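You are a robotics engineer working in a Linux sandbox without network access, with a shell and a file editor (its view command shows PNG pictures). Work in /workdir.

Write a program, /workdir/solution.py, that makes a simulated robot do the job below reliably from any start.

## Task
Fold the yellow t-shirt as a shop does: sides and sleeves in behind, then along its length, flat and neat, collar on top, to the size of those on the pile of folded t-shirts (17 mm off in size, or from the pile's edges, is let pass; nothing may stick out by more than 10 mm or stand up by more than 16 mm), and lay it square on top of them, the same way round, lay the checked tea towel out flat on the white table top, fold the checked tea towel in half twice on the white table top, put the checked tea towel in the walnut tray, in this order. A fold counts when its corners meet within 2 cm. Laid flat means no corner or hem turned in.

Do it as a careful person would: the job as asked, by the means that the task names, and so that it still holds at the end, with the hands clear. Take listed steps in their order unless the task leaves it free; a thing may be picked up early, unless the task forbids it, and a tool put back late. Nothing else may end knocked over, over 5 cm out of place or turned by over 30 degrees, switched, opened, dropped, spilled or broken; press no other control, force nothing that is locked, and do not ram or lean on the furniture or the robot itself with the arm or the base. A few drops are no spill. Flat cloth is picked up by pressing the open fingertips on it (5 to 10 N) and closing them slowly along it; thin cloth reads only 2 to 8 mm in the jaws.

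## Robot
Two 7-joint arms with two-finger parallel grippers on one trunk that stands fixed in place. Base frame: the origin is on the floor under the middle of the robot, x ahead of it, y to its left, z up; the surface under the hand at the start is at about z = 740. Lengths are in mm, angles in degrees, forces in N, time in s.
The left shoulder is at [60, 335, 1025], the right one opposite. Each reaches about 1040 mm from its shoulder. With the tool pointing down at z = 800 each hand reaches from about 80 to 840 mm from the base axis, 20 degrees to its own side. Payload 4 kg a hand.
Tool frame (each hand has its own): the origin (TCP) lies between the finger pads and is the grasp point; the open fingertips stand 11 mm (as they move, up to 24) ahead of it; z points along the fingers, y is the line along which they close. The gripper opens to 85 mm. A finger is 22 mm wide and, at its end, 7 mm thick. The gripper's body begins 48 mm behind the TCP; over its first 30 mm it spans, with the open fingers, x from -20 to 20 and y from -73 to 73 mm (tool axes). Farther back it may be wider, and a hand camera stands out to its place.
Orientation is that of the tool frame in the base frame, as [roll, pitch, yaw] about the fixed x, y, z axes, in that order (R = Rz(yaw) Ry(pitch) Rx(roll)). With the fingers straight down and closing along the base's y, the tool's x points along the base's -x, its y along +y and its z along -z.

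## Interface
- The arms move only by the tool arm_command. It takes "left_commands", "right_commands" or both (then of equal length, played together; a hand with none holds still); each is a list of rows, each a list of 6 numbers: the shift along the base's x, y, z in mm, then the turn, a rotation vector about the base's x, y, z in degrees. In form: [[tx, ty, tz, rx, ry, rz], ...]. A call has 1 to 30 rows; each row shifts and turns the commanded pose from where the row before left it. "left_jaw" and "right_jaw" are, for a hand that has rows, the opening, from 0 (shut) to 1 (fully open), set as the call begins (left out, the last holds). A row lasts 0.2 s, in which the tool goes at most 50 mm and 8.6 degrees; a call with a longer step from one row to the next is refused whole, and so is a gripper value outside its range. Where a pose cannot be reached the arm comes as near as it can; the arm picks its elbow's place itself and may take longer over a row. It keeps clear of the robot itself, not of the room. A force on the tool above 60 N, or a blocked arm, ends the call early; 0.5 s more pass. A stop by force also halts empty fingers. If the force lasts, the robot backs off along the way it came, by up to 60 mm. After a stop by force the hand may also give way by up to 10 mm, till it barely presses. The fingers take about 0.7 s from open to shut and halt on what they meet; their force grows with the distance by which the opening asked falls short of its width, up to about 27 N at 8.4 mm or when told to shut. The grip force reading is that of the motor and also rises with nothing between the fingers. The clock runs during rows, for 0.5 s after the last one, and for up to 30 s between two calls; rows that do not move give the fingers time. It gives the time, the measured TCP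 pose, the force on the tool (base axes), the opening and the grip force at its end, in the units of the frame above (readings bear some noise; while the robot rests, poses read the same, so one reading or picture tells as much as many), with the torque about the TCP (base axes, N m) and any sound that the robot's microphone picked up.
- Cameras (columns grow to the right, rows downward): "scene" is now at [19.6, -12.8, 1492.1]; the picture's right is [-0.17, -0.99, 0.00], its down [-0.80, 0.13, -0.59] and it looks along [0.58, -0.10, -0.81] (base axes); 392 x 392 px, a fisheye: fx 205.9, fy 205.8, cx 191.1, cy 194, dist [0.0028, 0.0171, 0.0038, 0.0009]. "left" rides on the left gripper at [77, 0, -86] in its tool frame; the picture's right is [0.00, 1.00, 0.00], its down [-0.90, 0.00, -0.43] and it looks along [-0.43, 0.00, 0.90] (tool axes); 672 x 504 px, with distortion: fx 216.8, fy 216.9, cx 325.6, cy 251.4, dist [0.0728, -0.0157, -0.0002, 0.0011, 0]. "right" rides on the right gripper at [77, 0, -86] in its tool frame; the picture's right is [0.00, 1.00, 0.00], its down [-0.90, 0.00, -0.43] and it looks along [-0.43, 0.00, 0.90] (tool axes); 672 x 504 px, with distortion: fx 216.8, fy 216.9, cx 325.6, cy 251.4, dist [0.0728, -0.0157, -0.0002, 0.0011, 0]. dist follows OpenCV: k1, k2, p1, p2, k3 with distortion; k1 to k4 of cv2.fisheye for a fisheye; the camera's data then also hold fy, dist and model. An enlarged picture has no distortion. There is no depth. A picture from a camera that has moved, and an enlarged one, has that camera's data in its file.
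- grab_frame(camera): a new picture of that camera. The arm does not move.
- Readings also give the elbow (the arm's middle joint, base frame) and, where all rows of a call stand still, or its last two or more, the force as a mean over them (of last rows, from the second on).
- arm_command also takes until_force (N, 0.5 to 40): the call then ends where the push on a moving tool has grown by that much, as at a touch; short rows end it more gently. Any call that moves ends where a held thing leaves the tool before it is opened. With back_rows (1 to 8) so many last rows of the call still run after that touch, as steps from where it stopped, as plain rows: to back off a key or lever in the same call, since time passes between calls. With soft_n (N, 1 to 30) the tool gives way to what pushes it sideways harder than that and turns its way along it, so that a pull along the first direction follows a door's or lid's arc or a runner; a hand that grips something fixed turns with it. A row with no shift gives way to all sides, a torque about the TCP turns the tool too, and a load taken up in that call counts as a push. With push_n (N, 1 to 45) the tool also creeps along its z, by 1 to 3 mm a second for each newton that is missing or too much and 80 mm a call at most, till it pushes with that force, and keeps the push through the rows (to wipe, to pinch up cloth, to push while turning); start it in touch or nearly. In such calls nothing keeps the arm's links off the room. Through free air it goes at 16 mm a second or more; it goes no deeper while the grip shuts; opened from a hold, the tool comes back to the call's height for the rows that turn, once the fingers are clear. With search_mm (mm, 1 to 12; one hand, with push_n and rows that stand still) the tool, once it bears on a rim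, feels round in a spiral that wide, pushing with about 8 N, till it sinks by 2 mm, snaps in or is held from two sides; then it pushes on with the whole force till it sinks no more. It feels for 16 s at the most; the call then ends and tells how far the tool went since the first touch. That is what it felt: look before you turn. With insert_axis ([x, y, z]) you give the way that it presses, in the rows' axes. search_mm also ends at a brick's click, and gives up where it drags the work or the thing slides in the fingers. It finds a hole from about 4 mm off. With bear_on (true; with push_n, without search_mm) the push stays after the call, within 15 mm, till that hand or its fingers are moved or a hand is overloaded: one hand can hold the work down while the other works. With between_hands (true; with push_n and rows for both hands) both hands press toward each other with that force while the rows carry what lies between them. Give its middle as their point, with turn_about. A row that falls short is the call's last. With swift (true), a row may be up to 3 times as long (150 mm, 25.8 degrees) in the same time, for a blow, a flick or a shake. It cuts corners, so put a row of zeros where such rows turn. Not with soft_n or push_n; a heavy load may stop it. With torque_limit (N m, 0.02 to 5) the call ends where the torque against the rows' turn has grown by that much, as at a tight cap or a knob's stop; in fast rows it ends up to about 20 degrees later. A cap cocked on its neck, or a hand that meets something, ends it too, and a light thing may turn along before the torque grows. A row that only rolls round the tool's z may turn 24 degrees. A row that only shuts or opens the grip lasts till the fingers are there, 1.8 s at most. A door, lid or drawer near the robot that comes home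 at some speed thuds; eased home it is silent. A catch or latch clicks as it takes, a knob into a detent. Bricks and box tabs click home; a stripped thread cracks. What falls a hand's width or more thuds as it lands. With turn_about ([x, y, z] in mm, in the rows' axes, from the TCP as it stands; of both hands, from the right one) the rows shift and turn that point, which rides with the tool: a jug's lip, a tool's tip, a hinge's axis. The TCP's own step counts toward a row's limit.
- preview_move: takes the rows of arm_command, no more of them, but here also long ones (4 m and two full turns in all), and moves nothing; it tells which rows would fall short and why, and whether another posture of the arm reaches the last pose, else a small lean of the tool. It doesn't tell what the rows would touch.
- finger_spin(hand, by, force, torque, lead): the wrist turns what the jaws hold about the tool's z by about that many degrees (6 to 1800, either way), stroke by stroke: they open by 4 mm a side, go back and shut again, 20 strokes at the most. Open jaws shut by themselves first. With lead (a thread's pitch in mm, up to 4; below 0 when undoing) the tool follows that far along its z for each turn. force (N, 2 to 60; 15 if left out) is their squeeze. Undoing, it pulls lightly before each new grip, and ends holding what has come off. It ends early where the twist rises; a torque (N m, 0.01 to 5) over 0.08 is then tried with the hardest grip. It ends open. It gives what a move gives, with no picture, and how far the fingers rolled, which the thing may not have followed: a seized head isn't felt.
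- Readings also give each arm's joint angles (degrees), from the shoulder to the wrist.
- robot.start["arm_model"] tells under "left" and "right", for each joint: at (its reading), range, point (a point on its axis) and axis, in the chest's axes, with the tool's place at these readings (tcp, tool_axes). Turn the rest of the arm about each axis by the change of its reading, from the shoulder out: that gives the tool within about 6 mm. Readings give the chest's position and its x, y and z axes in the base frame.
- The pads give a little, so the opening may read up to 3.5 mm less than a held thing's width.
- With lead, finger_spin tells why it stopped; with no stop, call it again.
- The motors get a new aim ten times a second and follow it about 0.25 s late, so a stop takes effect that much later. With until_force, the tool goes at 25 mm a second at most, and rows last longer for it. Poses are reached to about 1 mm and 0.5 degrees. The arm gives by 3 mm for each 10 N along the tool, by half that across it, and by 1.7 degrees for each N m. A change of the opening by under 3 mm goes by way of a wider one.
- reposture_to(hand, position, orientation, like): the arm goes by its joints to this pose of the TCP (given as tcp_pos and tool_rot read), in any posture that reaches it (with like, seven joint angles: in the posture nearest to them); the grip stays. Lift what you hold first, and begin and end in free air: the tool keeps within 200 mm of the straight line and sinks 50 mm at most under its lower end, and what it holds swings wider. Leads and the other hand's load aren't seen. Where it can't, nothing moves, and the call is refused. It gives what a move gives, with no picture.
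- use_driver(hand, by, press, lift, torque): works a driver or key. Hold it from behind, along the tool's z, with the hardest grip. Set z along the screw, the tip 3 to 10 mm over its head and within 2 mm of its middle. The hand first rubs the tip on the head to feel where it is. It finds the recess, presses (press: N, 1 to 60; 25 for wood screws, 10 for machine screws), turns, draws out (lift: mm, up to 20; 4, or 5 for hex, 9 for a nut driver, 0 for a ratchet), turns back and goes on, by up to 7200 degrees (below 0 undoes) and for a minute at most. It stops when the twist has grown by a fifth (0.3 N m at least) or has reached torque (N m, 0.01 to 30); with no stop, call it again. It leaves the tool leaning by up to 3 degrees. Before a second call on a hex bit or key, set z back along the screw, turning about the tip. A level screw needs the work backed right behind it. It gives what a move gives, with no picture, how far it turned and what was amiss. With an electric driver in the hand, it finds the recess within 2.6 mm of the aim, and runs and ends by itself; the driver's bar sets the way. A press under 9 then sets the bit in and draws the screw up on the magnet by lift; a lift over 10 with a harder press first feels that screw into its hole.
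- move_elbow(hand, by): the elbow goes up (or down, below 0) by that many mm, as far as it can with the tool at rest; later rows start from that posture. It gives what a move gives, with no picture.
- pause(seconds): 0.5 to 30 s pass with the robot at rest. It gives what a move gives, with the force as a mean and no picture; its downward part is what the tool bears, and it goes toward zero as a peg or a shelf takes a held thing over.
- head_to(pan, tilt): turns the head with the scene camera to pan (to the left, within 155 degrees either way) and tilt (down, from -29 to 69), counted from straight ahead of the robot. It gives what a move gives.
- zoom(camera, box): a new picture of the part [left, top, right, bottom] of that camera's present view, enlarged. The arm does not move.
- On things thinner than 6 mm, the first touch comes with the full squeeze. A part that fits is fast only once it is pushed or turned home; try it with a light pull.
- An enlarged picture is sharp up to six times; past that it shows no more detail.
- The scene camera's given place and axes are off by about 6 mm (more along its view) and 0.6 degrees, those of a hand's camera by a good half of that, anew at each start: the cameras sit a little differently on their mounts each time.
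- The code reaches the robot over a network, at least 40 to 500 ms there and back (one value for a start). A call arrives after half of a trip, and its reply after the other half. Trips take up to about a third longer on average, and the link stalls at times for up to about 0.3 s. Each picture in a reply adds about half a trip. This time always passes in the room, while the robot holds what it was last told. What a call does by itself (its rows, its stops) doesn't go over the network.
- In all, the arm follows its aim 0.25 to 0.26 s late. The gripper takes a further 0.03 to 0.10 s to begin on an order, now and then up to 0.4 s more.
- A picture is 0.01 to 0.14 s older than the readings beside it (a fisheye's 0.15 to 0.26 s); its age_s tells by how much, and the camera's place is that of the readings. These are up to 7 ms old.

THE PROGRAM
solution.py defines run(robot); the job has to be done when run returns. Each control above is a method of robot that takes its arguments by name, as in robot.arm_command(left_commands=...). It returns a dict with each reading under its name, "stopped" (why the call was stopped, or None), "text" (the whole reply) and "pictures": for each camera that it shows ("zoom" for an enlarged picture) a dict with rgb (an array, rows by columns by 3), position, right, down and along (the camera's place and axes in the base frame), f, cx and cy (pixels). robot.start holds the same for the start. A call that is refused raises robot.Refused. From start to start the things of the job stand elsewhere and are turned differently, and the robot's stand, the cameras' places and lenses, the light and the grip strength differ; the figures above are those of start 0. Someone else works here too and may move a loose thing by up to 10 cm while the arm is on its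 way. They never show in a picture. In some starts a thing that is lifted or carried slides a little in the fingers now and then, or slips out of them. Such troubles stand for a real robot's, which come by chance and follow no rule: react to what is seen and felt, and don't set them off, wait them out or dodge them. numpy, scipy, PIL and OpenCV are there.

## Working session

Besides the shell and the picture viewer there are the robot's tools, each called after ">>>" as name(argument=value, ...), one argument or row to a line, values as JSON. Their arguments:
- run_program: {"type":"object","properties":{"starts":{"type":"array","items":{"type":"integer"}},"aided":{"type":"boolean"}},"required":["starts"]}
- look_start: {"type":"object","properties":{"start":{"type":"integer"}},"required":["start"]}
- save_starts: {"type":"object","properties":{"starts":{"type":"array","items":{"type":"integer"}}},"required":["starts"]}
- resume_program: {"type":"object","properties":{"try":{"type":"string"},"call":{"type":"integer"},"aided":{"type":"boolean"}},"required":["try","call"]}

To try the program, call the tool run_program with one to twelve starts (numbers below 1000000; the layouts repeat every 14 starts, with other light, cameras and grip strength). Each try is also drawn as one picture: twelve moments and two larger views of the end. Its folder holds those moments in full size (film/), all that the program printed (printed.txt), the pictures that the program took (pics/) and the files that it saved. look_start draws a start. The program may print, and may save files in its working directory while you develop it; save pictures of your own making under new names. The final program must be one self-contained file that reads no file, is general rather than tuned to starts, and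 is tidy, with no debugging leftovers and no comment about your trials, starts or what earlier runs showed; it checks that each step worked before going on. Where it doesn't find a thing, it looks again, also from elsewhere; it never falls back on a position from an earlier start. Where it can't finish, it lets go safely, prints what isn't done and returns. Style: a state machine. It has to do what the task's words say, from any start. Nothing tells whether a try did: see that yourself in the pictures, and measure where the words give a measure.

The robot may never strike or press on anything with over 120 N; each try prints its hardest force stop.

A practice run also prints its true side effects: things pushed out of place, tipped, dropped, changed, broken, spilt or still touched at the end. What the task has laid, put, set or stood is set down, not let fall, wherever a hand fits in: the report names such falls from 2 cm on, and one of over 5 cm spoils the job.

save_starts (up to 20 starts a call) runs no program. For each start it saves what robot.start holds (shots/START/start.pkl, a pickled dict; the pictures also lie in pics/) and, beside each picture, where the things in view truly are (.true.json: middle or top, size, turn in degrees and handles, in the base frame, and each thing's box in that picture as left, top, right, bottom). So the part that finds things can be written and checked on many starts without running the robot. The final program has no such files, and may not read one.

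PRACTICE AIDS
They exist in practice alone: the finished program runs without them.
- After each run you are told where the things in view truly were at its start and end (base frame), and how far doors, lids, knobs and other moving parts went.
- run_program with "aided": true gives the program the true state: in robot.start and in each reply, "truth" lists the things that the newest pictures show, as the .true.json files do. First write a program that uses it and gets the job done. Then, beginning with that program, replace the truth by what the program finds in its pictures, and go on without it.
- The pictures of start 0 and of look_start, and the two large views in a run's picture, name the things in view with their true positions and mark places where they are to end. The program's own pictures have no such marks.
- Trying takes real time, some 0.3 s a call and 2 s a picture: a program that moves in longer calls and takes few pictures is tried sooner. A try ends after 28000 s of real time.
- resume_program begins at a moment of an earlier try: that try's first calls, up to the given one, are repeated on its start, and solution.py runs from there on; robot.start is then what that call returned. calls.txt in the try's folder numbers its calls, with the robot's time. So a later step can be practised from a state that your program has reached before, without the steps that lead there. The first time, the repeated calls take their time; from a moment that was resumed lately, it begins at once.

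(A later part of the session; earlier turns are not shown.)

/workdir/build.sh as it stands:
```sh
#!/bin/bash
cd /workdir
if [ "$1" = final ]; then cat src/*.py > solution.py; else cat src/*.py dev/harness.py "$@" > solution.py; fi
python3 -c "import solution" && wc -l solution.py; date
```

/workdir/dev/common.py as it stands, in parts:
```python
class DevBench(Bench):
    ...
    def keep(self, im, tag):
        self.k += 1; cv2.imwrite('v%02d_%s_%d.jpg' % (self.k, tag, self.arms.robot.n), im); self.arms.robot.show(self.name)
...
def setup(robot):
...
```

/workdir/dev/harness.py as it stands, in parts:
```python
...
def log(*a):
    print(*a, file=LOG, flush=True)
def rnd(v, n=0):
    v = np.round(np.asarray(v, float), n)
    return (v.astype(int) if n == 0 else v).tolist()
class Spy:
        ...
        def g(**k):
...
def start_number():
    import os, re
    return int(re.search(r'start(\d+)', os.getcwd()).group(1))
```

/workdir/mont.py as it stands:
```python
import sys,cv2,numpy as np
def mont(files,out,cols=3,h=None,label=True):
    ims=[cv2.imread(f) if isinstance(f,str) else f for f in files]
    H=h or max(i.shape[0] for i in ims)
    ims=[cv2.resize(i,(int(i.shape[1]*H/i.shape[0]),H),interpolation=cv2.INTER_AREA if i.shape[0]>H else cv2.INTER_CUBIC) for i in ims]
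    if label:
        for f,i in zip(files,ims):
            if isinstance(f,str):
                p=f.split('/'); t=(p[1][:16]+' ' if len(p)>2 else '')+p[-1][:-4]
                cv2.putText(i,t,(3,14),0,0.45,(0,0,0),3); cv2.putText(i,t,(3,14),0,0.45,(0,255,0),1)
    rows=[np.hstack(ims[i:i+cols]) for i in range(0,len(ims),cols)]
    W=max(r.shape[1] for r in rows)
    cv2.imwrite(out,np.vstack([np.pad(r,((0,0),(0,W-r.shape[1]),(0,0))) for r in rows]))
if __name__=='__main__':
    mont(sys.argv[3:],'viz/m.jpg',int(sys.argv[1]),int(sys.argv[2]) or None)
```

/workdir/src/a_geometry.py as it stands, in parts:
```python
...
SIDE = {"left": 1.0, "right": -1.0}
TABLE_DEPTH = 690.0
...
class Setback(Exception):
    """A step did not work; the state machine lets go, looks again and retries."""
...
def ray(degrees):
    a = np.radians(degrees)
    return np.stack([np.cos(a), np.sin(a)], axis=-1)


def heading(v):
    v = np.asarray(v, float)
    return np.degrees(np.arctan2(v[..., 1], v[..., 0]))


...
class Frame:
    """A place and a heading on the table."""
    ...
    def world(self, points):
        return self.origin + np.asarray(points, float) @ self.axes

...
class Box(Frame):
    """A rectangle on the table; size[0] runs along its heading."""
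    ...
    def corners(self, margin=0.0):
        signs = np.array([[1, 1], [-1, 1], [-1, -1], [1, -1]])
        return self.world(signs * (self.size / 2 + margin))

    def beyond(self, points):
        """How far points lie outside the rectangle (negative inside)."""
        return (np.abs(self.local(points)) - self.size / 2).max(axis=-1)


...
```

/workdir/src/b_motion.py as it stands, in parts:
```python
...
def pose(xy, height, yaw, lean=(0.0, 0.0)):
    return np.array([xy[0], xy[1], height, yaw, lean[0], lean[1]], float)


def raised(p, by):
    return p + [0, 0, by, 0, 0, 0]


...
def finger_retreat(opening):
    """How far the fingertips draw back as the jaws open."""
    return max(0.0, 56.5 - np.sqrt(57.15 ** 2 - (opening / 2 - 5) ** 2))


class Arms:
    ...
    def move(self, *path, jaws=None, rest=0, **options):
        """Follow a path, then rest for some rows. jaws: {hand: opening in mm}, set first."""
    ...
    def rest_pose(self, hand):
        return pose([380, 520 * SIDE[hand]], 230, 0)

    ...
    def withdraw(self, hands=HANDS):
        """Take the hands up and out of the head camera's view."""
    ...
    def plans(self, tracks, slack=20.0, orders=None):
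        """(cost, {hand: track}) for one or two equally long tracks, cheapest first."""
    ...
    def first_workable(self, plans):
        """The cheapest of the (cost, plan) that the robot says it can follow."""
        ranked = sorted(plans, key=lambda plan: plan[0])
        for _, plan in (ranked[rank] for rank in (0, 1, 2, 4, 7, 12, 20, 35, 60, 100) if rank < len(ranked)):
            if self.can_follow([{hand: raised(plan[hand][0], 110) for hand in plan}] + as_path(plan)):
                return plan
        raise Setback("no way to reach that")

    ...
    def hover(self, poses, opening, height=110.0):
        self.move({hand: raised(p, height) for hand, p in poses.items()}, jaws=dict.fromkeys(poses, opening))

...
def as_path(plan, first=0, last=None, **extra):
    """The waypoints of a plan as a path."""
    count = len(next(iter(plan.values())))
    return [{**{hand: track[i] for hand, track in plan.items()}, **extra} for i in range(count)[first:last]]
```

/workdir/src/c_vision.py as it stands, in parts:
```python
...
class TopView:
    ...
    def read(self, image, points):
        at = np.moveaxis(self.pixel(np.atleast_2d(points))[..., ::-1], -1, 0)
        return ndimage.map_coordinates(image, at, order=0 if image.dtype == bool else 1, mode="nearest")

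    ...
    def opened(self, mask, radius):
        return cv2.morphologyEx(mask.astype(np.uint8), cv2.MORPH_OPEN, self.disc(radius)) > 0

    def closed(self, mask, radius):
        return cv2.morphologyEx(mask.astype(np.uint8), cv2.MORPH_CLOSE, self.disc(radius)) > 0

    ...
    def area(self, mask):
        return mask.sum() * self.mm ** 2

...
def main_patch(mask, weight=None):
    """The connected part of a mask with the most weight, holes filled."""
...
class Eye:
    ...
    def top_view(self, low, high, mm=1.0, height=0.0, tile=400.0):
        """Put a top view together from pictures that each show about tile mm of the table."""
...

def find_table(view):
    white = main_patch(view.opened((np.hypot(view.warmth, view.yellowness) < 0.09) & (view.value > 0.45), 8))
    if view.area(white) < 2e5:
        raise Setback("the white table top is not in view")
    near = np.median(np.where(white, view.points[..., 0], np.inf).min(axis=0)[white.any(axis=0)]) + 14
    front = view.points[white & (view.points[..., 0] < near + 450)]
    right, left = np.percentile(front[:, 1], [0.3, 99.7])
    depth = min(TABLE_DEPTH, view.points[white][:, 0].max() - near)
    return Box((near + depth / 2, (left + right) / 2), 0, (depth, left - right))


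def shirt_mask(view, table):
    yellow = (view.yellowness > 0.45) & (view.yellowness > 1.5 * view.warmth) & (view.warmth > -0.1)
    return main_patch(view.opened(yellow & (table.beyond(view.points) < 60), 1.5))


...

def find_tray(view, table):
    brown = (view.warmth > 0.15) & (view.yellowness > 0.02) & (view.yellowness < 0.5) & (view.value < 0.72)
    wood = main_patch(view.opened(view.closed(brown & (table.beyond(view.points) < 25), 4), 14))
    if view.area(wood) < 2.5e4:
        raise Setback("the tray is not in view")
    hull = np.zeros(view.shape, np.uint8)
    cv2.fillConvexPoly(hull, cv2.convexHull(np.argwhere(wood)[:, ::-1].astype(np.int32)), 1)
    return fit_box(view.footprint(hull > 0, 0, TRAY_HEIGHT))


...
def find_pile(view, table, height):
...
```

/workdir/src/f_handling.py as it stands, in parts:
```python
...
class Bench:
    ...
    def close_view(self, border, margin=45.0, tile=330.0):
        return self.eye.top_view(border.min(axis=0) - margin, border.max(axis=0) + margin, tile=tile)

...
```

View /workdir/viz/m.jpg

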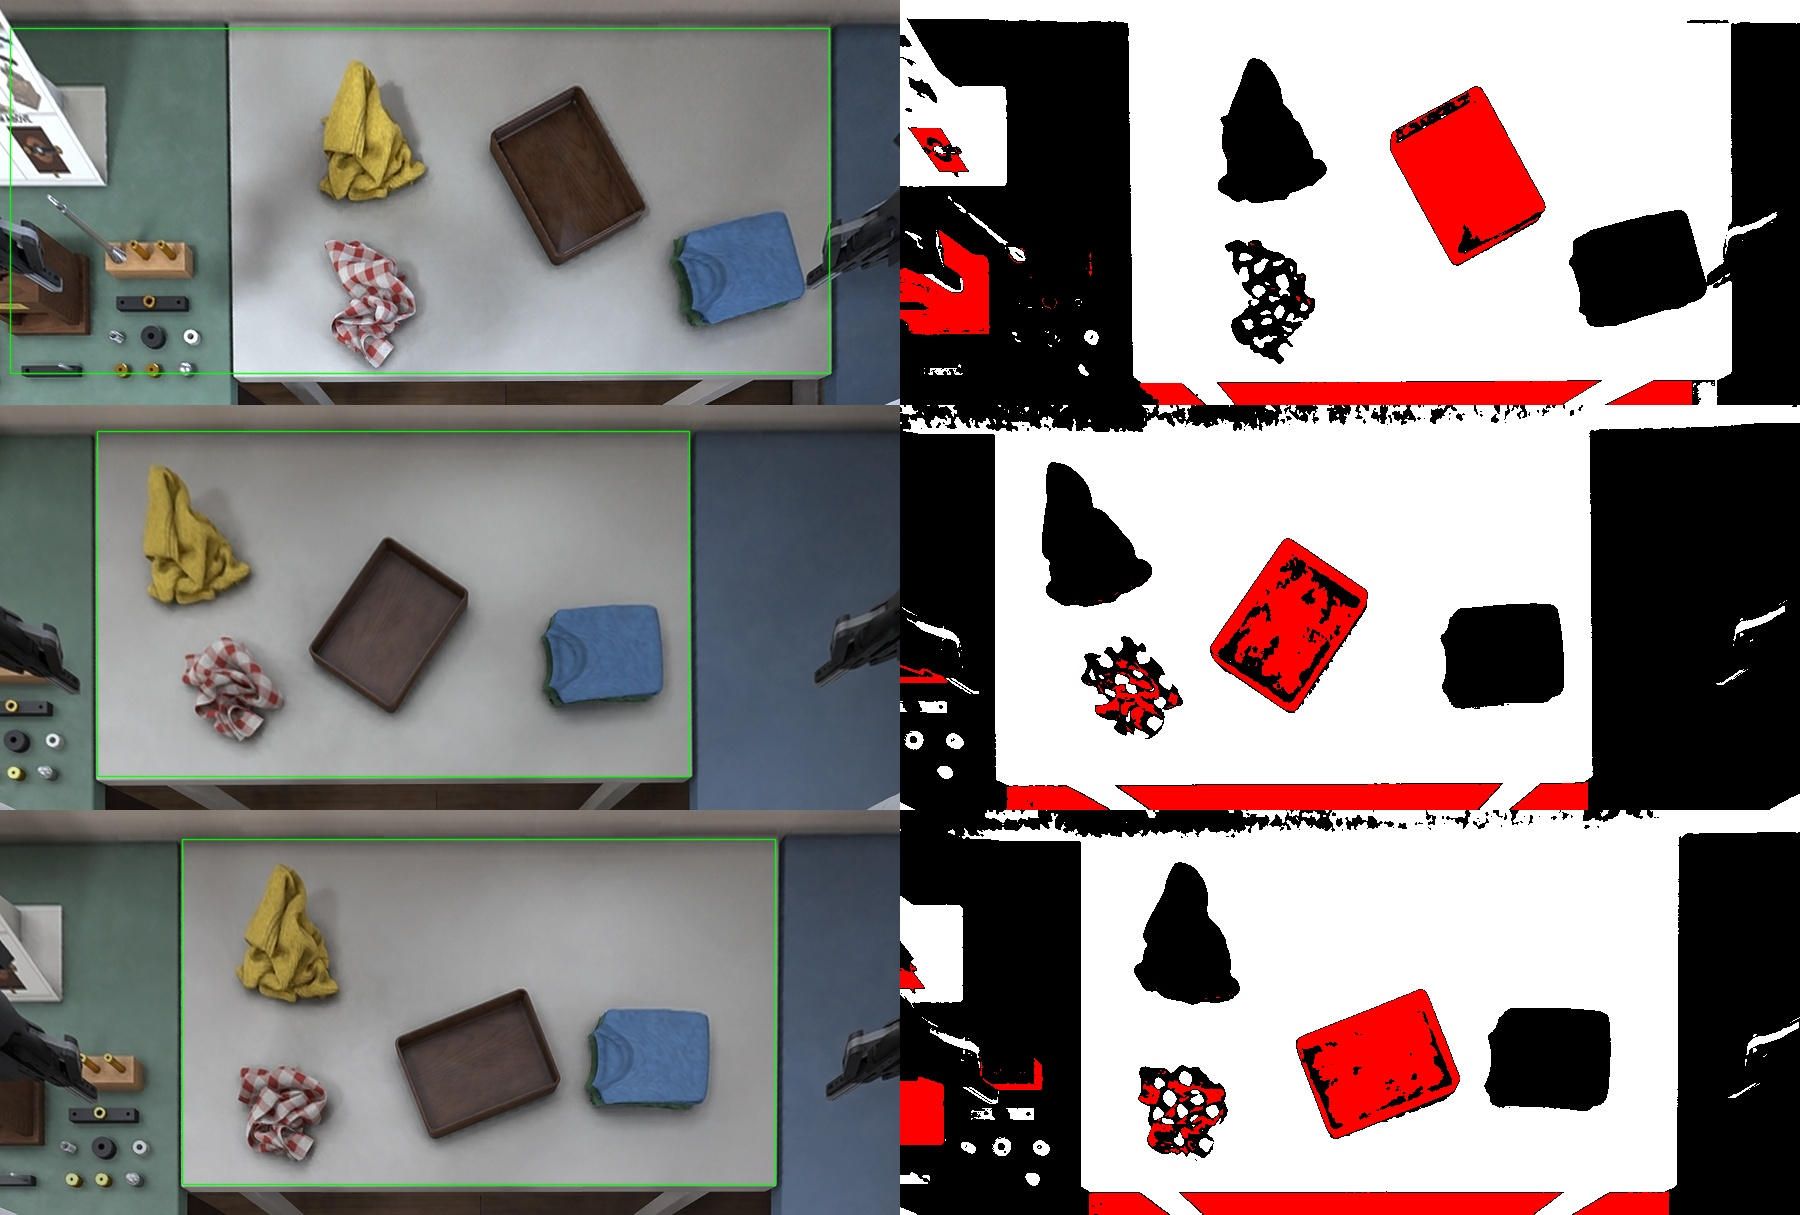

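```bash
cd /workdir && python3 - <<'EOF'
import re
f='src/c_vision.py'; s=open(f).read()
a=s.index('def find_table'); b=s.index('def shirt_mask')
s=s[:a]+'''def find_table(view):
    xs, ys = np.moveaxis(view.points, -1, 0)
    plain = (np.hypot(view.warmth, view.yellowness) < 0.1) & (view.value > 0.45)
    white = main_patch(view.opened(plain & (xs < xs.max() - 150), 8))
    if view.area(white) < 2e5:
        raise Setback("the white table top is not in view")
    near = np.median(np.where(white, xs, np.inf).min(axis=0)[white.any(axis=0)]) + 14
    right, left = (sign * np.median(np.where(white, sign * ys, np.inf).min(axis=1)[white.any(axis=1)])
                   for sign in (1, -1))
    return Box((near + TABLE_DEPTH / 2, (left + right) / 2), 0, (TABLE_DEPTH, left - right))


'''+s[b:]
a=s.index('def find_tray'); b=s.index('    if view.area(wood)')
s=s[:a]+'''def find_tray(view, table):
    brown = (view.warmth > 0.12) & (view.yellowness > -0.2) & (view.yellowness < 0.55) & (view.value < 0.8)
    brown &= table.beyond(view.points) < 8
    wood = main_patch(view.opened(ndimage.binary_fill_holes(view.closed(brown, 3)), 12), view.opened(brown, 16))
'''+s[b:]
open(f,'w').write(s)
f='src/b_motion.py'; s=open(f).read()
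s=s.replace("return pose([380, 520 * SIDE[hand]], 230, 0)","return pose([380, 520 * SIDE[hand]], 260, 0)")
open(f,'w').write(s)
EOF
cat > dev/e5.py <<'EOF'

def see_pile(B):
    B.arms.withdraw(); v = B.eye.top_view((330, -800), (850, 150), mm=2, tile=950); P = find_pile(v, B.table, 42)
    v = B.close_view(P.corners(), 60, 420); B.pile = find_pile(v, B.table, 42); B.keep(np.clip(v.rgb[:, :, ::-1] * 160, 0, 255).astype(np.uint8), 'pile')
    T = B.arms.robot.truth
    log('PILE', rnd(B.pile.origin), rnd(B.pile.angle - 90, 1), [(rnd(T[n]['centre']), rnd(T[n]['yaw'], 1)) for n in ('folded blue t-shirt', 'folded green t-shirt')]); return B.pile
def push(B, P, goal, end, tilt, z=4):
    A = B.arms; h = 'right'; drop = finger_retreat(85) * np.cos(np.radians(tilt))
    def at(F, gap, up=0): return pose(F.world([end * (114 + 11 + gap), 0]), z + up - drop, F.angle + (180 if end > 0 else 0), -end * tilt * F.axes[0])
    tr = [at(P, 35), at(P, 0), at(Frame((P.origin + goal.origin) / 2, (P.angle + goal.angle) / 2), 0), at(goal, 0), at(goal, 25)]
    plan = A.first_workable(A.plans([tr], 0.1, [(h,)])); log('PLAN', rnd(plan[h][0]))
    A.hover(as_path(plan)[0], 85, 130); A.move({h: raised(plan[h][0], 25)}, *as_path(plan, 0, 2, step=10))
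    A.move(*as_path(plan, 2, 3, step=20)); A.move(*as_path(plan, 3, 4, step=20)); A.move(*as_path(plan, 4))
def drag(B, P, goal, n):
    A = B.arms; h = 'right'; drop = finger_retreat(85)
    tr = [pose(F.origin, 46 - drop, F.angle + 90) for F in (P, goal)]
    plan = A.first_workable(A.plans([tr], 45, [(h,)])); A.hover(as_path(plan)[0], 85, 100); A.move({h: raised(plan[h][0], 12)}, {h: plan[h][0]})
    A.move({h: A.at[h]}, rest=4, push_n=n); g = plan[h][1].copy(); g[2] = A.at[h][2]
    A.move({h: g, 'step': 15}, push_n=n); A.move({h: raised(A.at[h], 60)})
def exp(robot):
    s = start_number(); A, B = setup(robot); home = see_pile(B)
    d = np.clip(heading(np.array([500, -150]) - home.origin) - home.angle, -12, 12) + home.angle
    goal = Frame(home.origin + ray(d) * (-150 - home.origin[1]) / ray(d)[1], home.angle); log('GOAL', rnd(goal.origin))
    if s % 14 in (1, 3): drag(B, home, goal, 8 if s % 14 == 1 else 15)
    else: push(B, home, goal, -1, 0 if s % 14 != 12 else 35)
    P = see_pile(B); push(B, P, home, 1, 35); see_pile(B)
EOF
./build.sh dev/common.py dev/e5.py
```

```text
1237 solution.py
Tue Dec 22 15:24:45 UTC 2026
```

>>> run_program(
  starts=[0,1,4],
  aided=true,
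)

```text
start 0: the program ran to its end; ended at 96 s after 48 calls; force stops 0; side effects: none; picture: runs/007_start0/film.png
truly, at the start (base frame, mm): yellow t-shirt middle [770.0, 341.0, 773.0], its own corners (two of the hem, then the upper outer ends) [[714.0, 265.0, 742.0], [701.0, 441.0, 745.0], [769.0, 410.0, 741.0], [772.0, 320.0, 741.0]], the middle of its top edge [790.0, 405.0, 742.0], 18% lying open; checked tea towel middle [521.0, 357.0, 759.0], its own corners [[471.0, 359.0, 741.0], [431.0, 288.0, 762.0], [631.0, 350.0, 744.0], [615.0, 474.0, 741.0]], 22% lying open; white table top top [699.0, -40.0, 740.0], turned 90.0 degrees; linen tray top [647.0, -79.0, 746.0], turned 111.0 degrees; walnut tray middle [647.0, -79.0, 755.0], turned 111.0 degrees; nylon collar middle [424.0, 635.0, 745.0], turned -90.0 degrees; long brass spacer middle [569.0, 658.0, 773.0], turned -90.0 degrees; domed nut middle [359.0, 645.0, 751.0], turned -90.0 degrees; long brass spacer middle [569.0, 708.0, 773.0], turned -90.0 degrees; grind wheel middle [424.0, 710.0, 746.0], turned -90.0 degrees; iron bridge middle [489.0, 710.0, 748.0], turned -90.0 degrees
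truly, at the end (base frame, mm): yellow t-shirt middle [770.0, 341.0, 773.0], its own corners (two of the hem, then the upper outer ends) [[714.0, 265.0, 742.0], [701.0, 441.0, 745.0], [769.0, 410.0, 741.0], [772.0, 320.0, 741.0]], the middle of its top edge [790.0, 405.0, 742.0], 18% lying open; checked tea towel middle [521.0, 357.0, 759.0], its own corners [[471.0, 359.0, 741.0], [431.0, 288.0, 762.0], [631.0, 350.0, 744.0], [615.0, 474.0, 741.0]], 22% lying open; white table top top [699.0, -40.0, 740.0], turned 90.0 degrees; linen tray top [884.0, -403.0, 746.0], turned 96.0 degrees; domed nut middle [359.0, 645.0, 751.0], turned -90.0 degrees; nylon collar middle [424.0, 635.0, 745.0], turned -90.0 degrees; thumb nut middle [359.0, 710.0, 746.0], turned -90.0 degrees; grind wheel middle [424.0, 710.0, 746.0], turned -90.0 degrees; long brass spacer middle [569.0, 658.0, 773.0], turned -90.0 degrees; folded blue t-shirt middle [601.0, -439.0, 771.0], turned 32.0 degrees; iron bridge middle [489.0, 710.0, 748.0], turned -90.0 degrees; long brass spacer middle [569.0, 708.0, 773.0], turned -90.0 degrees; folded green t-shirt middle [609.0, -427.0, 750.0], turned 32.0 degrees; thumb nut middle [359.0, 770.0, 746.0], turned -90.0 degrees; burr spindle middle [569.0, 760.0, 820.0], turned -90.0 degrees; coil spring middle [424.0, 780.0, 748.0], turned -90.0 degrees

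start 1: the program ran to its end; ended at 90 s after 47 calls; force stops 0; side effects: none; picture: runs/007_start1/film.png
truly, at the start (base frame, mm): yellow t-shirt middle [789.0, 308.0, 773.0], its own corners (two of the hem, then the upper outer ends) [[760.0, 218.0, 742.0], [692.0, 381.0, 745.0], [766.0, 373.0, 741.0], [798.0, 288.0, 741.0]], the middle of its top edge [788.0, 375.0, 742.0], 18% lying open; checked tea towel middle [507.0, 318.0, 759.0], its own corners [[465.0, 317.0, 741.0], [415.0, 255.0, 761.0], [617.0, 293.0, 741.0], [547.0, 455.0, 741.0]], 21% lying open; white table top top [699.0, -40.0, 740.0], turned 90.0 degrees; linen tray top [789.0, -297.0, 746.0], turned -3.0 degrees; long brass spacer middle [569.0, 658.0, 773.0], turned -90.0 degrees; nylon collar middle [424.0, 635.0, 745.0], turned -90.0 degrees; long brass spacer middle [569.0, 708.0, 773.0], turned -90.0 degrees; domed nut middle [359.0, 645.0, 751.0], turned -90.0 degrees; pin block middle [569.0, 710.0, 752.0], turned -90.0 degrees; iron bridge middle [489.0, 710.0, 748.0], turned -90.0 degrees; burr spindle middle [569.0, 760.0, 820.0], turned -90.0 degrees; grind wheel middle [424.0, 710.0, 746.0], turned -90.0 degrees
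truly, at the end (base frame, mm): yellow t-shirt middle [789.0, 308.0, 773.0], its own corners (two of the hem, then the upper outer ends) [[760.0, 218.0, 742.0], [692.0, 381.0, 745.0], [766.0, 373.0, 741.0], [798.0, 288.0, 741.0]], the middle of its top edge [788.0, 375.0, 742.0], 18% lying open; checked tea towel middle [507.0, 318.0, 759.0], its own corners [[465.0, 317.0, 741.0], [415.0, 255.0, 761.0], [617.0, 293.0, 741.0], [547.0, 455.0, 741.0]], 21% lying open; white table top top [699.0, -40.0, 740.0], turned 90.0 degrees; linen tray top [783.0, -368.0, 746.0], turned -3.0 degrees; folded blue t-shirt middle [485.0, -392.0, 771.0], turned 3.0 degrees; domed nut middle [359.0, 645.0, 751.0], turned -90.0 degrees; nylon collar middle [424.0, 635.0, 745.0], turned -90.0 degrees; folded green t-shirt middle [489.0, -389.0, 750.0], turned -1.0 degrees; thumb nut middle [359.0, 710.0, 746.0], turned -90.0 degrees; grind wheel middle [424.0, 710.0, 746.0], turned -90.0 degrees; long brass spacer middle [569.0, 658.0, 773.0], turned -90.0 degrees; iron bridge middle [489.0, 710.0, 748.0], turned -90.0 degrees; long brass spacer middle [569.0, 708.0, 773.0], turned -90.0 degrees; thumb nut middle [359.0, 770.0, 746.0], turned -90.0 degrees; burr spindle middle [569.0, 760.0, 820.0], turned -90.0 degrees; coil spring middle [424.0, 780.0, 748.0], turned -90.0 degrees

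start 4: the program ran to its end; ended at 76 s after 47 calls; force stops 0; side effects: child pile was pushed out of place; picture: runs/007_start4/film.png
truly, at the start (base frame, mm): yellow t-shirt middle [786.0, 136.0, 773.0], its own corners (two of the hem, then the upper outer ends) [[733.0, 57.0, 742.0], [713.0, 233.0, 745.0], [782.0, 204.0, 741.0], [788.0, 114.0, 741.0]], the middle of its top edge [803.0, 201.0, 742.0], 18% lying open; checked tea towel middle [478.0, 133.0, 760.0], its own corners [[434.0, 178.0, 741.0], [358.0, 125.0, 756.0], [552.0, 71.0, 741.0], [599.0, 195.0, 741.0]], 21% lying open; white table top top [699.0, -190.0, 740.0], turned 90.0 degrees; linen tray top [726.0, -250.0, 746.0], turned -151.0 degrees; long brass spacer middle [569.0, 508.0, 773.0], turned -90.0 degrees; nylon collar middle [424.0, 485.0, 745.0], turned -90.0 degrees; domed nut middle [359.0, 495.0, 751.0], turned -90.0 degrees; long brass spacer middle [569.0, 558.0, 773.0], turned -90.0 degrees; burr spindle middle [569.0, 610.0, 820.0], turned -90.0 degrees; iron bridge middle [489.0, 560.0, 748.0], turned -90.0 degrees; pin block middle [569.0, 560.0, 752.0], turned -90.0 degrees; grind wheel middle [424.0, 560.0, 746.0], turned -90.0 degrees
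truly, at the end (base frame, mm): yellow t-shirt middle [786.0, 136.0, 773.0], its own corners (two of the hem, then the upper outer ends) [[733.0, 57.0, 742.0], [713.0, 233.0, 745.0], [782.0, 204.0, 741.0], [788.0, 114.0, 741.0]], the middle of its top edge [803.0, 201.0, 742.0], 18% lying open; checked tea towel middle [478.0, 133.0, 760.0], its own corners [[434.0, 178.0, 741.0], [358.0, 125.0, 756.0], [552.0, 71.0, 741.0], [599.0, 195.0, 741.0]], 21% lying open; white table top top [699.0, -190.0, 740.0], turned 90.0 degrees; linen tray top [823.0, -415.0, 746.0], turned 179.0 degrees; domed nut middle [359.0, 495.0, 751.0], turned -90.0 degrees; thumb nut middle [359.0, 560.0, 746.0], turned -90.0 degrees; grind wheel middle [424.0, 560.0, 746.0], turned -90.0 degrees; nylon collar middle [424.0, 485.0, 745.0], turned -90.0 degrees; thumb nut middle [359.0, 620.0, 746.0], turned -90.0 degrees; coil spring middle [424.0, 630.0, 748.0], turned -90.0 degrees; iron bridge middle [489.0, 560.0, 748.0], turned -90.0 degrees; burr spindle middle [569.0, 610.0, 820.0], turned -90.0 degrees; folded blue t-shirt middle [559.0, -539.0, 771.0], turned 25.0 degrees; long brass spacer middle [569.0, 508.0, 773.0], turned -90.0 degrees; long brass spacer middle [569.0, 558.0, 773.0], turned -90.0 degrees; folded green t-shirt middle [554.0, -500.0, 750.0], turned 28.0 degrees
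```

>>> run_program(
  starts=[3,6,12],
  aided=true,
)

```text
start 3: the program ran to its end; ended at 36 s after 24 calls; force stops 0; side effects: child pile was pushed out of place; picture: runs/008_start3/film.png
truly, at the start (base frame, mm): yellow t-shirt middle [796.0, 297.0, 773.0], its own corners (two of the hem, then the upper outer ends) [[748.0, 216.0, 742.0], [717.0, 390.0, 745.0], [787.0, 366.0, 741.0], [800.0, 276.0, 741.0]], the middle of its top edge [810.0, 363.0, 742.0], 18% lying open; checked tea towel middle [495.0, 273.0, 762.0], its own corners [[461.0, 291.0, 741.0], [395.0, 241.0, 761.0], [588.0, 250.0, 741.0], [592.0, 361.0, 741.0]], 19% lying open; white table top top [699.0, -90.0, 740.0], turned 90.0 degrees; linen tray top [769.0, -449.0, 746.0], turned -178.0 degrees; folded blue t-shirt middle [492.0, -458.0, 771.0], turned 4.0 degrees; folded green t-shirt middle [497.0, -444.0, 750.0], turned 1.0 degrees; nylon collar middle [424.0, 585.0, 745.0], turned -90.0 degrees; domed nut middle [359.0, 595.0, 751.0], turned -90.0 degrees; long brass spacer middle [569.0, 608.0, 773.0], turned -90.0 degrees
truly, at the end (base frame, mm): yellow t-shirt middle [796.0, 297.0, 773.0], its own corners (two of the hem, then the upper outer ends) [[748.0, 216.0, 742.0], [717.0, 390.0, 745.0], [787.0, 366.0, 741.0], [800.0, 276.0, 741.0]], the middle of its top edge [810.0, 363.0, 742.0], 18% lying open; checked tea towel middle [495.0, 273.0, 762.0], its own corners [[461.0, 291.0, 741.0], [395.0, 241.0, 761.0], [588.0, 250.0, 741.0], [592.0, 361.0, 741.0]], 19% lying open; white table top top [699.0, -90.0, 740.0], turned 90.0 degrees; linen tray top [769.0, -449.0, 746.0], turned -178.0 degrees; folded blue t-shirt middle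 [502.0, -163.0, 771.0], turned 4.0 degrees; folded green t-shirt middle [507.0, -150.0, 750.0], turned 1.0 degrees; domed nut middle [359.0, 595.0, 751.0], turned -90.0 degrees; nylon collar middle [424.0, 585.0, 745.0], turned -90.0 degrees; thumb nut middle [359.0, 660.0, 746.0], turned -90.0 degrees; grind wheel middle [424.0, 660.0, 746.0], turned -90.0 degrees; long brass spacer middle [569.0, 608.0, 773.0], turned -90.0 degrees; iron bridge middle [489.0, 660.0, 748.0], turned -90.0 degrees; thumb nut middle [359.0, 720.0, 746.0], turned -90.0 degrees; long brass spacer middle [569.0, 658.0, 773.0], turned -90.0 degrees; burr spindle middle [569.0, 710.0, 820.0], turned -90.0 degrees; coil spring middle [424.0, 730.0, 748.0], turned -90.0 degrees
pped in row 2 (right hand): the held thing left the tool; the commanded pose is now the measured one

start 6: the program ran to its end; ended at 70 s after 43 calls; force stops 0; side effects: child pile was pushed out of place; picture: runs/008_start6/film.png
truly, at the start (base frame, mm): yellow t-shirt middle [794.0, 323.0, 773.0], its own corners (two of the hem, then the upper outer ends) [[740.0, 244.0, 742.0], [721.0, 420.0, 745.0], [789.0, 391.0, 741.0], [796.0, 301.0, 741.0]], the middle of its top edge [811.0, 388.0, 742.0], 18% lying open; checked tea towel middle [484.0, 241.0, 759.0], its own corners [[447.0, 248.0, 741.0], [401.0, 181.0, 762.0], [587.0, 233.0, 741.0], [574.0, 331.0, 741.0]], 20% lying open; white table top top [699.0, -90.0, 740.0], turned 90.0 degrees; linen tray top [738.0, -183.0, 746.0], turned 23.0 degrees; long brass spacer middle [569.0, 608.0, 773.0], turned -90.0 degrees; nylon collar middle [424.0, 585.0, 745.0], turned -90.0 degrees; domed nut middle [359.0, 595.0, 751.0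], turned -90.0 degrees; long brass spacer middle [569.0, 658.0, 773.0], turned -90.0 degrees; iron bridge middle [489.0, 660.0, 748.0], turned -90.0 degrees; burr spindle middle [569.0, 710.0, 820.0], turned -90.0 degrees; pin block middle [569.0, 660.0, 752.0], turned -90.0 degrees; grind wheel middle [424.0, 660.0, 746.0], turned -90.0 degrees; walnut tray middle [738.0, -183.0, 755.0], turned 23.0 degrees
truly, at the end (base frame, mm): yellow t-shirt middle [794.0, 323.0, 773.0], its own corners (two of the hem, then the upper outer ends) [[740.0, 244.0, 742.0], [721.0, 420.0, 745.0], [789.0, 391.0, 741.0], [796.0, 301.0, 741.0]], the middle of its top edge [811.0, 388.0, 742.0], 18% lying open; checked tea towel middle [484.0, 241.0, 759.0], its own corners [[447.0, 248.0, 741.0], [401.0, 181.0, 762.0], [587.0, 233.0, 741.0], [574.0, 331.0, 741.0]], 20% lying open; white table top top [699.0, -90.0, 740.0], turned 90.0 degrees; linen tray top [824.0, -373.0, 746.0], turned 8.0 degrees; folded green t-shirt middle [547.0, -347.0, 750.0], turned -6.0 degrees; folded blue t-shirt middle [530.0, -359.0, 771.0], turned -8.0 degrees; domed nut middle [359.0, 595.0, 751.0], turned -90.0 degrees; nylon collar middle [424.0, 585.0, 745.0], turned -90.0 degrees; walnut tray middle [824.0, -373.0, 755.0], turned 8.0 degrees; thumb nut middle [359.0, 660.0, 746.0], turned -90.0 degrees; grind wheel middle [424.0, 660.0, 746.0], turned -90.0 degrees; long brass spacer middle [569.0, 608.0, 773.0], turned -90.0 degrees; iron bridge middle [489.0, 660.0, 748.0], turned -90.0 degrees; thumb nut middle [359.0, 720.0, 746.0], turned -90.0 degrees; long brass spacer middle [569.0, 658.0, 773.0], turned -90.0 degrees; burr spindle middle [569.0, 710.0, 820.0], turned -90.0 degrees
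pped in row 3 (right hand): the held thing left the tool; the commanded pose is now the measured one

start 12: the program ran to its end; ended at 62 s after 36 calls; force stops 0; side effects: child pile was pushed out of place; picture: runs/008_start12/film.png
truly, at the start (base frame, mm): yellow t-shirt middle [780.0, 293.0, 773.0], its own corners (two of the hem, then the upper outer ends) [[734.0, 210.0, 742.0], [698.0, 383.0, 745.0], [769.0, 360.0, 741.0], [785.0, 272.0, 741.0]], the middle of its top edge [792.0, 359.0, 742.0], 19% lying open; checked tea towel middle [496.0, 272.0, 759.0], its own corners [[451.0, 271.0, 741.0], [400.0, 203.0, 761.0], [622.0, 287.0, 741.0], [526.0, 396.0, 741.0]], 22% lying open; white table top top [699.0, -90.0, 740.0], turned 90.0 degrees; linen tray top [755.0, -424.0, 746.0], turned -100.0 degrees; long brass spacer middle [569.0, 608.0, 773.0], turned -90.0 degrees; nylon collar middle [424.0, 585.0, 745.0], turned -90.0 degrees; domed nut middle [359.0, 595.0, 751.0], turned -90.0 degrees
truly, at the end (base frame, mm): yellow t-shirt middle [780.0, 293.0, 773.0], its own corners (two of the hem, then the upper outer ends) [[734.0, 210.0, 742.0], [698.0, 383.0, 745.0], [769.0, 360.0, 741.0], [785.0, 272.0, 741.0]], the middle of its top edge [792.0, 359.0, 742.0], 19% lying open; checked tea towel middle [496.0, 272.0, 759.0], its own corners [[451.0, 271.0, 741.0], [400.0, 203.0, 761.0], [622.0, 287.0, 741.0], [526.0, 396.0, 741.0]], 22% lying open; white table top top [699.0, -90.0, 740.0], turned 90.0 degrees; linen tray top [755.0, -424.0, 746.0], turned -100.0 degrees; domed nut middle [359.0, 595.0, 751.0], turned -90.0 degrees; folded blue t-shirt middle [497.0, -451.0, 771.0], turned 10.0 degrees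; nylon collar middle [424.0, 585.0, 745.0], turned -90.0 degrees; thumb nut middle [359.0, 660.0, 746.0], turned -90.0 degrees; grind wheel middle [424.0, 660.0, 746.0], turned -90.0 degrees; folded green t-shirt middle [501.0, -412.0, 750.0], turned 18.0 degrees; long brass spacer middle [569.0, 608.0, 773.0], turned -90.0 degrees; iron bridge middle [489.0, 660.0, 748.0], turned -90.0 degrees; thumb nut middle [359.0, 720.0, 746.0], turned -90.0 degrees; long brass spacer middle [569.0, 658.0, 773.0], turned -90.0 degrees; burr spindle middle [569.0, 710.0, 820.0], turned -90.0 degrees; coil spring middle [424.0, 730.0, 748.0], turned -90.0 degrees
```

```bash
cd /workdir; for d in runs/007* runs/008*; do echo "== $d $(stat -c %y $d/c004_scene.png | cut -c12-19) $(stat -c %y $d/log.txt| cut -c12-19)"; grep -hE "PILE|GOAL|PLAN|Setback|ZONE" $d/log.txt | cut -c1-200; done
```

```text
== runs/007_start0 15:25:38 15:27:42
ZONE [697, 0] table [697, -39] [690, 1190] pile [601, -453] 119.6 [223, 181] tray [645, -80] 111.4 [270, 193]
PILE [601, -453] 29.6 [([603, -457, 771], 28.0), ([609, -444, 750], 26.0)]
GOAL [500, -150]
PLAN [680, -592, -9, -60, 0, 0]
PILE [493, -153] 31.2 [([493, -155, 771], 30.0), ([501, -151, 750], 28.0)]
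PLAN [410, -16, -7, -59, 18, -30]
PILE [599, -435] 33.6 [([601, -439, 771], 32.0), ([609, -427, 750], 32.0)]
== runs/007_start1 15:25:39 15:27:34
ZONE [697, 0] table [697, -40] [690, 1192] pile [478, -411] 94.9 [223, 182] tray [787, -297] 176.8 [269, 197]
PILE [478, -411] 4.9 [([478, -412, 771], 4.0), ([483, -399, 750], 1.0)]
GOAL [500, -150]
PILE [499, -182] 4.4 [([499, -181, 771], 3.0), ([501, -200, 750], 1.0)]
PLAN [487, -22, -7, 94, 3, -35]
PILE [486, -391] 4.5 [([485, -392, 771], 3.0), ([489, -389, 750], -1.0)]
== runs/007_start4 15:25:35 15:27:10
ZONE [697, -55] table [697, -190] [690, 1192] pile [540, -578] 105.2 [225, 182] tray [726, -250] 28.5 [268, 195]
PILE [540, -578] 15.2 [([540, -580, 771], 14.0), ([538, -567, 750], 11.0)]
GOAL [500, -150]
PLAN [582, -733, -9, -75, 0, 0]
PILE [490, -150] 16.8 [([490, -150, 771], 16.0), ([491, -145, 750], 14.0)]
PLAN [444, 3, -7, -73, 10, -34]
PILE [559, -537] 26.4 [([559, -539, 771], 25.0), ([554, -500, 750], 28.0)]
== runs/008_start12 15:28:53 15:30:04
ZONE [697, 0] table [697, -89] [690, 1190] pile [488, -485] 94.6 [223, 183] tray [753, -424] 80.1 [270, 193]
PILE [488, -485] 4.6 [([488, -487, 771], 3.0), ([493, -474, 750], 1.0)]
GOAL [500, -150]
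PLAN [501, -645, -7, -85, -3, 35]
PILE [454, -180] 27.1 [([453, -179, 771], 27.0), ([474, -242, 750], 25.0)]
PLAN [381, -38, -7, 117, 16, -31]
PILE [498, -449] 11.4 [([497, -451, 771], 10.0), ([501, -412, 750], 18.0)]
== runs/008_start3 15:28:40 15:29:28
ZONE [697, 0] table [697, -88] [690, 1192] pile [492, -455] 94.9 [222, 182] tray [766, -448] 2.1 [268, 194]
PILE [492, -455] 4.9 [([492, -458, 771], 4.0), ([497, -444, 750], 1.0)]
GOAL [500, -150]
    raise Setback(reply["stopped"] or "a hand fell short of its path")
<run_path>.Setback: stopped in row 2 (right hand): the held thing left the tool; the commanded pose is now the measured one
== runs/008_start6 15:28:42 15:30:01
ZONE [697, 0] table [697, -88] [690, 1192] pile [523, -523] 77.7 [221, 184] tray [736, -183] 23.1 [268, 193]
PILE [523, -523] -12.3 [([523, -525, 771], -13.0), ([535, -517, 750], -16.0)]
GOAL [524, -150]
PLAN [489, -679, -9, -102, 0, 0]
PILE [528, -152] -9.6 [([528, -151, 771], -10.0), ([543, -150, 750], -11.0)]
PLAN [555, 6, -7, 80, -4, -26]
    raise Setback(reply["stopped"] or "a hand fell short of its path")
<run_path>.Setback: stopped in row 3 (right hand): the held thing left the tool; the commanded pose is now the measured one
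```

```bash
cd /workdir && for d in 007_start1 008_start3 008_start12 007_start4 008_start6; do echo == $d; sed -n '/GOAL/,$p' runs/$d/log.txt | grep -A1 arm_command | grep -v '^--' | paste - - | sed -E 's/arm_command real [0-9.]+ \([0-9]+\)//; s/ +/ /g; s/q\[.*//' | cut -c1-200; done; python3 mont.py 6 330 runs/007_start4/v*.jpg runs/008_start12/v*.jpg
```

```text
== 007_start1
31 sim 56.1 rows 4 {'right_jaw': 1.0} 	 r [477.6, -412.8, 898.2] F[0.0, 0.1, -0.3] w85.2 g0 
32 sim 58.4 rows 3 	 r [478.0, -409.6, 797.4] F[0.2, 0.9, -0.1] w85.2 g0 
33 sim 60.2 rows 5 {'push_n': 8} 	 r [477.8, -409.4, 787.8] F[-0.6, -0.2, 3.0] w85.2 g0 
34 sim 64.7 rows 18 {'push_n': 8} 	 r [500.1, -152.9, 785.9] F[-0.7, -4.8, 8.4] w86.0 g2 
35 sim 66.0 rows 2 	 r [500.7, -149.2, 843.4] F[-0.5, -0.7, -0.7] w85.2 g0 
36 sim 69.7 rows 10 	 r [381.0, -517.4, 1017.5] F[0.0, 0.5, 0.4] w85.2 g0 
40 sim 75.6 rows 13 {'right_jaw': 1.0} 	 r [485.8, -5.4, 885.4] F[0.6, -0.1, 0.5] w85.2 g0 
41 sim 79.3 rows 10 	 r [486.5, -39.6, 755.9] F[-0.3, -0.5, -0.2] w85.2 g0 
42 sim 81.4 rows 6 	 r [477.1, -156.3, 756.3] F[0.1, 0.1, 0.1] w85.2 g0 
43 sim 83.5 rows 6 	 r [466.5, -269.0, 757.4] F[0.6, 3.8, 4.5] w85.6 g1 
44 sim 84.6 rows 1 	 r [465.2, -245.8, 755.5] F[0.3, -1.0, 0.5] w85.1 g0 
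45 sim 88.7 rows 16 	 r [378.8, -515.5, 1020.2] F[-0.1, 0.0, -0.2] w85.1 g0 
== 008_start3
20 sim 26.9 rows 4 {'right_jaw': 1.0} 	 r [490.4, -456.8, 898.1] F[0.4, -0.9, 0.7] w85.0 g0 
21 sim 28.9 rows 3 	 r [491.7, -457.6, 797.0] F[0.4, -0.6, 0.0] w85.0 g0 
22 sim 30.4 rows 5 {'push_n': 15} 	 r [492.3, -457.8, 785.8] F[-0.9, 0.2, 7.5] w85.4 g3 
23 sim 35.3 rows 21 {'push_n': 15} 	 r [502.8, -152.2, 784.9] F[-0.3, -6.0, 16.4] w86.4 g5 
24 sim 36.2 rows 2 stopped in row 2 (right hand): the held thing left the tool; the commanded pose is now the measured one	 r [501.9, -149.9, 798.8] F[-0.4, 0.4, 2.4] w85.0 g1 
== 008_start12
20 sim 32.4 rows 12 {'right_jaw': 1.0} 	 r [500.1, -658.7, 888.8] F[-0.9, 0.2, 0.4] w84.9 g0 
21 sim 35.1 rows 10 	 r [497.8, -622.9, 760.1] F[0.6, 0.5, 0.6] w84.9 g0 
22 sim 37.6 rows 9 	 r [504.7, -463.3, 768.3] F[-2.4, -10.3, 18.2] w85.9 g0 
23 sim 40.0 rows 9 	 r [512.8, -295.5, 769.6] F[0.6, -10.8, 20.5] w87.9 g0 
24 sim 40.9 rows 1 	 r [512.0, -301.6, 770.3] F[-1.2, 11.3, 22.4] w87.9 g0 
25 sim 44.6 rows 15 	 r [379.0, -520.9, 1024.2] F[-0.1, 0.6, 0.4] w85.4 g0 
29 sim 49.1 rows 15 {'right_jaw': 1.0} 	 r [372.6, -25.1, 889.0] F[-0.4, 0.6, 0.3] w85.4 g0 
30 sim 51.7 rows 10 	 r [389.6, -57.4, 759.6] F[0.5, -0.2, 0.1] w85.4 g0 
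31 sim 54.0 rows 8 	 r [433.0, -198.2, 760.4] F[0.6, 2.5, 4.9] w86.3 g1 
32 sim 56.3 rows 8 	 r [478.9, -339.7, 770.0] F[-1.3, 11.4, 20.9] w84.8 g0 
33 sim 57.1 rows 1 	 r [475.5, -324.0, 767.1] F[-1.0, 0.2, 17.3] w84.0 g0 
34 sim 61.0 rows 16 	 r [378.4, -521.0, 1023.9] F[-0.7, -1.7, 0.2] w85.4 g0 
== 007_start4
31 sim 45.5 rows 10 {'right_jaw': 1.0} 	 r [581.8, -732.6, 886.4] F[-0.3, 0.1, -0.5] w85.2 g0 
32 sim 48.2 rows 10 	 r [573.1, -698.7, 756.5] F[0.2, 0.2, 0.4] w85.2 g0 
33 sim 51.0 rows 11 	 r [553.0, -483.1, 755.0] F[0.7, -0.6, 0.8] w85.2 g0 
34 sim 53.9 rows 11 	 r [532.7, -267.5, 754.9] F[0.7, -0.3, -0.1] w85.2 g0 
35 sim 54.7 rows 1 	 r [537.8, -291.0, 756.1] F[-0.9, -0.4, -0.3] w85.2 g0 
36 sim 58.0 rows 13 	 r [378.5, -517.3, 1024.8] F[0.0, 0.9, -1.5] w85.2 g0 
40 sim 62.3 rows 12 {'right_jaw': 1.0} 	 r [439.6, 20.3, 891.6] F[-0.1, -0.5, -0.2] w85.2 g0 
41 sim 64.9 rows 10 	 r [449.8, -15.4, 760.2] F[0.3, 0.6, -0.5] w85.2 g0 
42 sim 67.8 rows 11 	 r [479.1, -229.2, 760.5] F[-0.7, 3.2, 4.7] w86.0 g1 
43 sim 70.7 rows 11 	 r [509.0, -435.1, 770.0] F[0.3, 12.9, 22.4] w84.9 g0 
44 sim 71.5 rows 1 	 r [498.4, -419.2, 765.9] F[-1.6, 2.5, 12.6] w85.2 g0 
45 sim 75.0 rows 14 	 r [378.7, -516.3, 1027.0] F[-0.4, -0.4, 0.3] w85.2 g0 
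== 008_start6
31 sim 48.0 rows 13 {'right_jaw': 1.0} 	 r [488.1, -678.6, 885.2] F[-0.1, -0.7, 0.7] w84.9 g0 
32 sim 50.5 rows 10 	 r [496.2, -645.4, 754.5] F[-0.1, -0.5, 0.3] w84.9 g0 
33 sim 53.1 rows 10 	 r [496.6, -457.2, 755.5] F[0.2, 0.7, -0.4] w84.9 g0 
34 sim 55.7 rows 10 	 r [497.6, -270.6, 754.7] F[0.1, -0.1, 0.0] w84.9 g0 
35 sim 56.4 rows 1 	 r [493.3, -294.7, 755.1] F[0.1, -0.7, 0.4] w84.9 g0 
36 sim 60.2 rows 16 	 r [379.7, -518.6, 1026.1] F[-0.3, -0.3, -0.9] w84.9 g0 
40 sim 64.0 rows 12 {'right_jaw': 1.0} 	 r [557.3, 17.9, 890.2] F[-0.1, 0.1, 0.7] w84.9 g0 
41 sim 66.8 rows 10 	 r [552.3, -13.8, 760.0] F[-0.6, 0.3, -1.0] w84.9 g0 
42 sim 69.3 rows 10 	 r [553.5, -198.6, 762.0] F[1.2, 3.0, 5.6] w86.5 g3 
43 sim 70.4 rows 10 stopped in row 3 (right hand): the held thing left the tool; the commanded pose is now the measured one	 r [554.4, -222.5, 763.1] F[-0.6, -0.7, -0.1] w85.0 g0 
```

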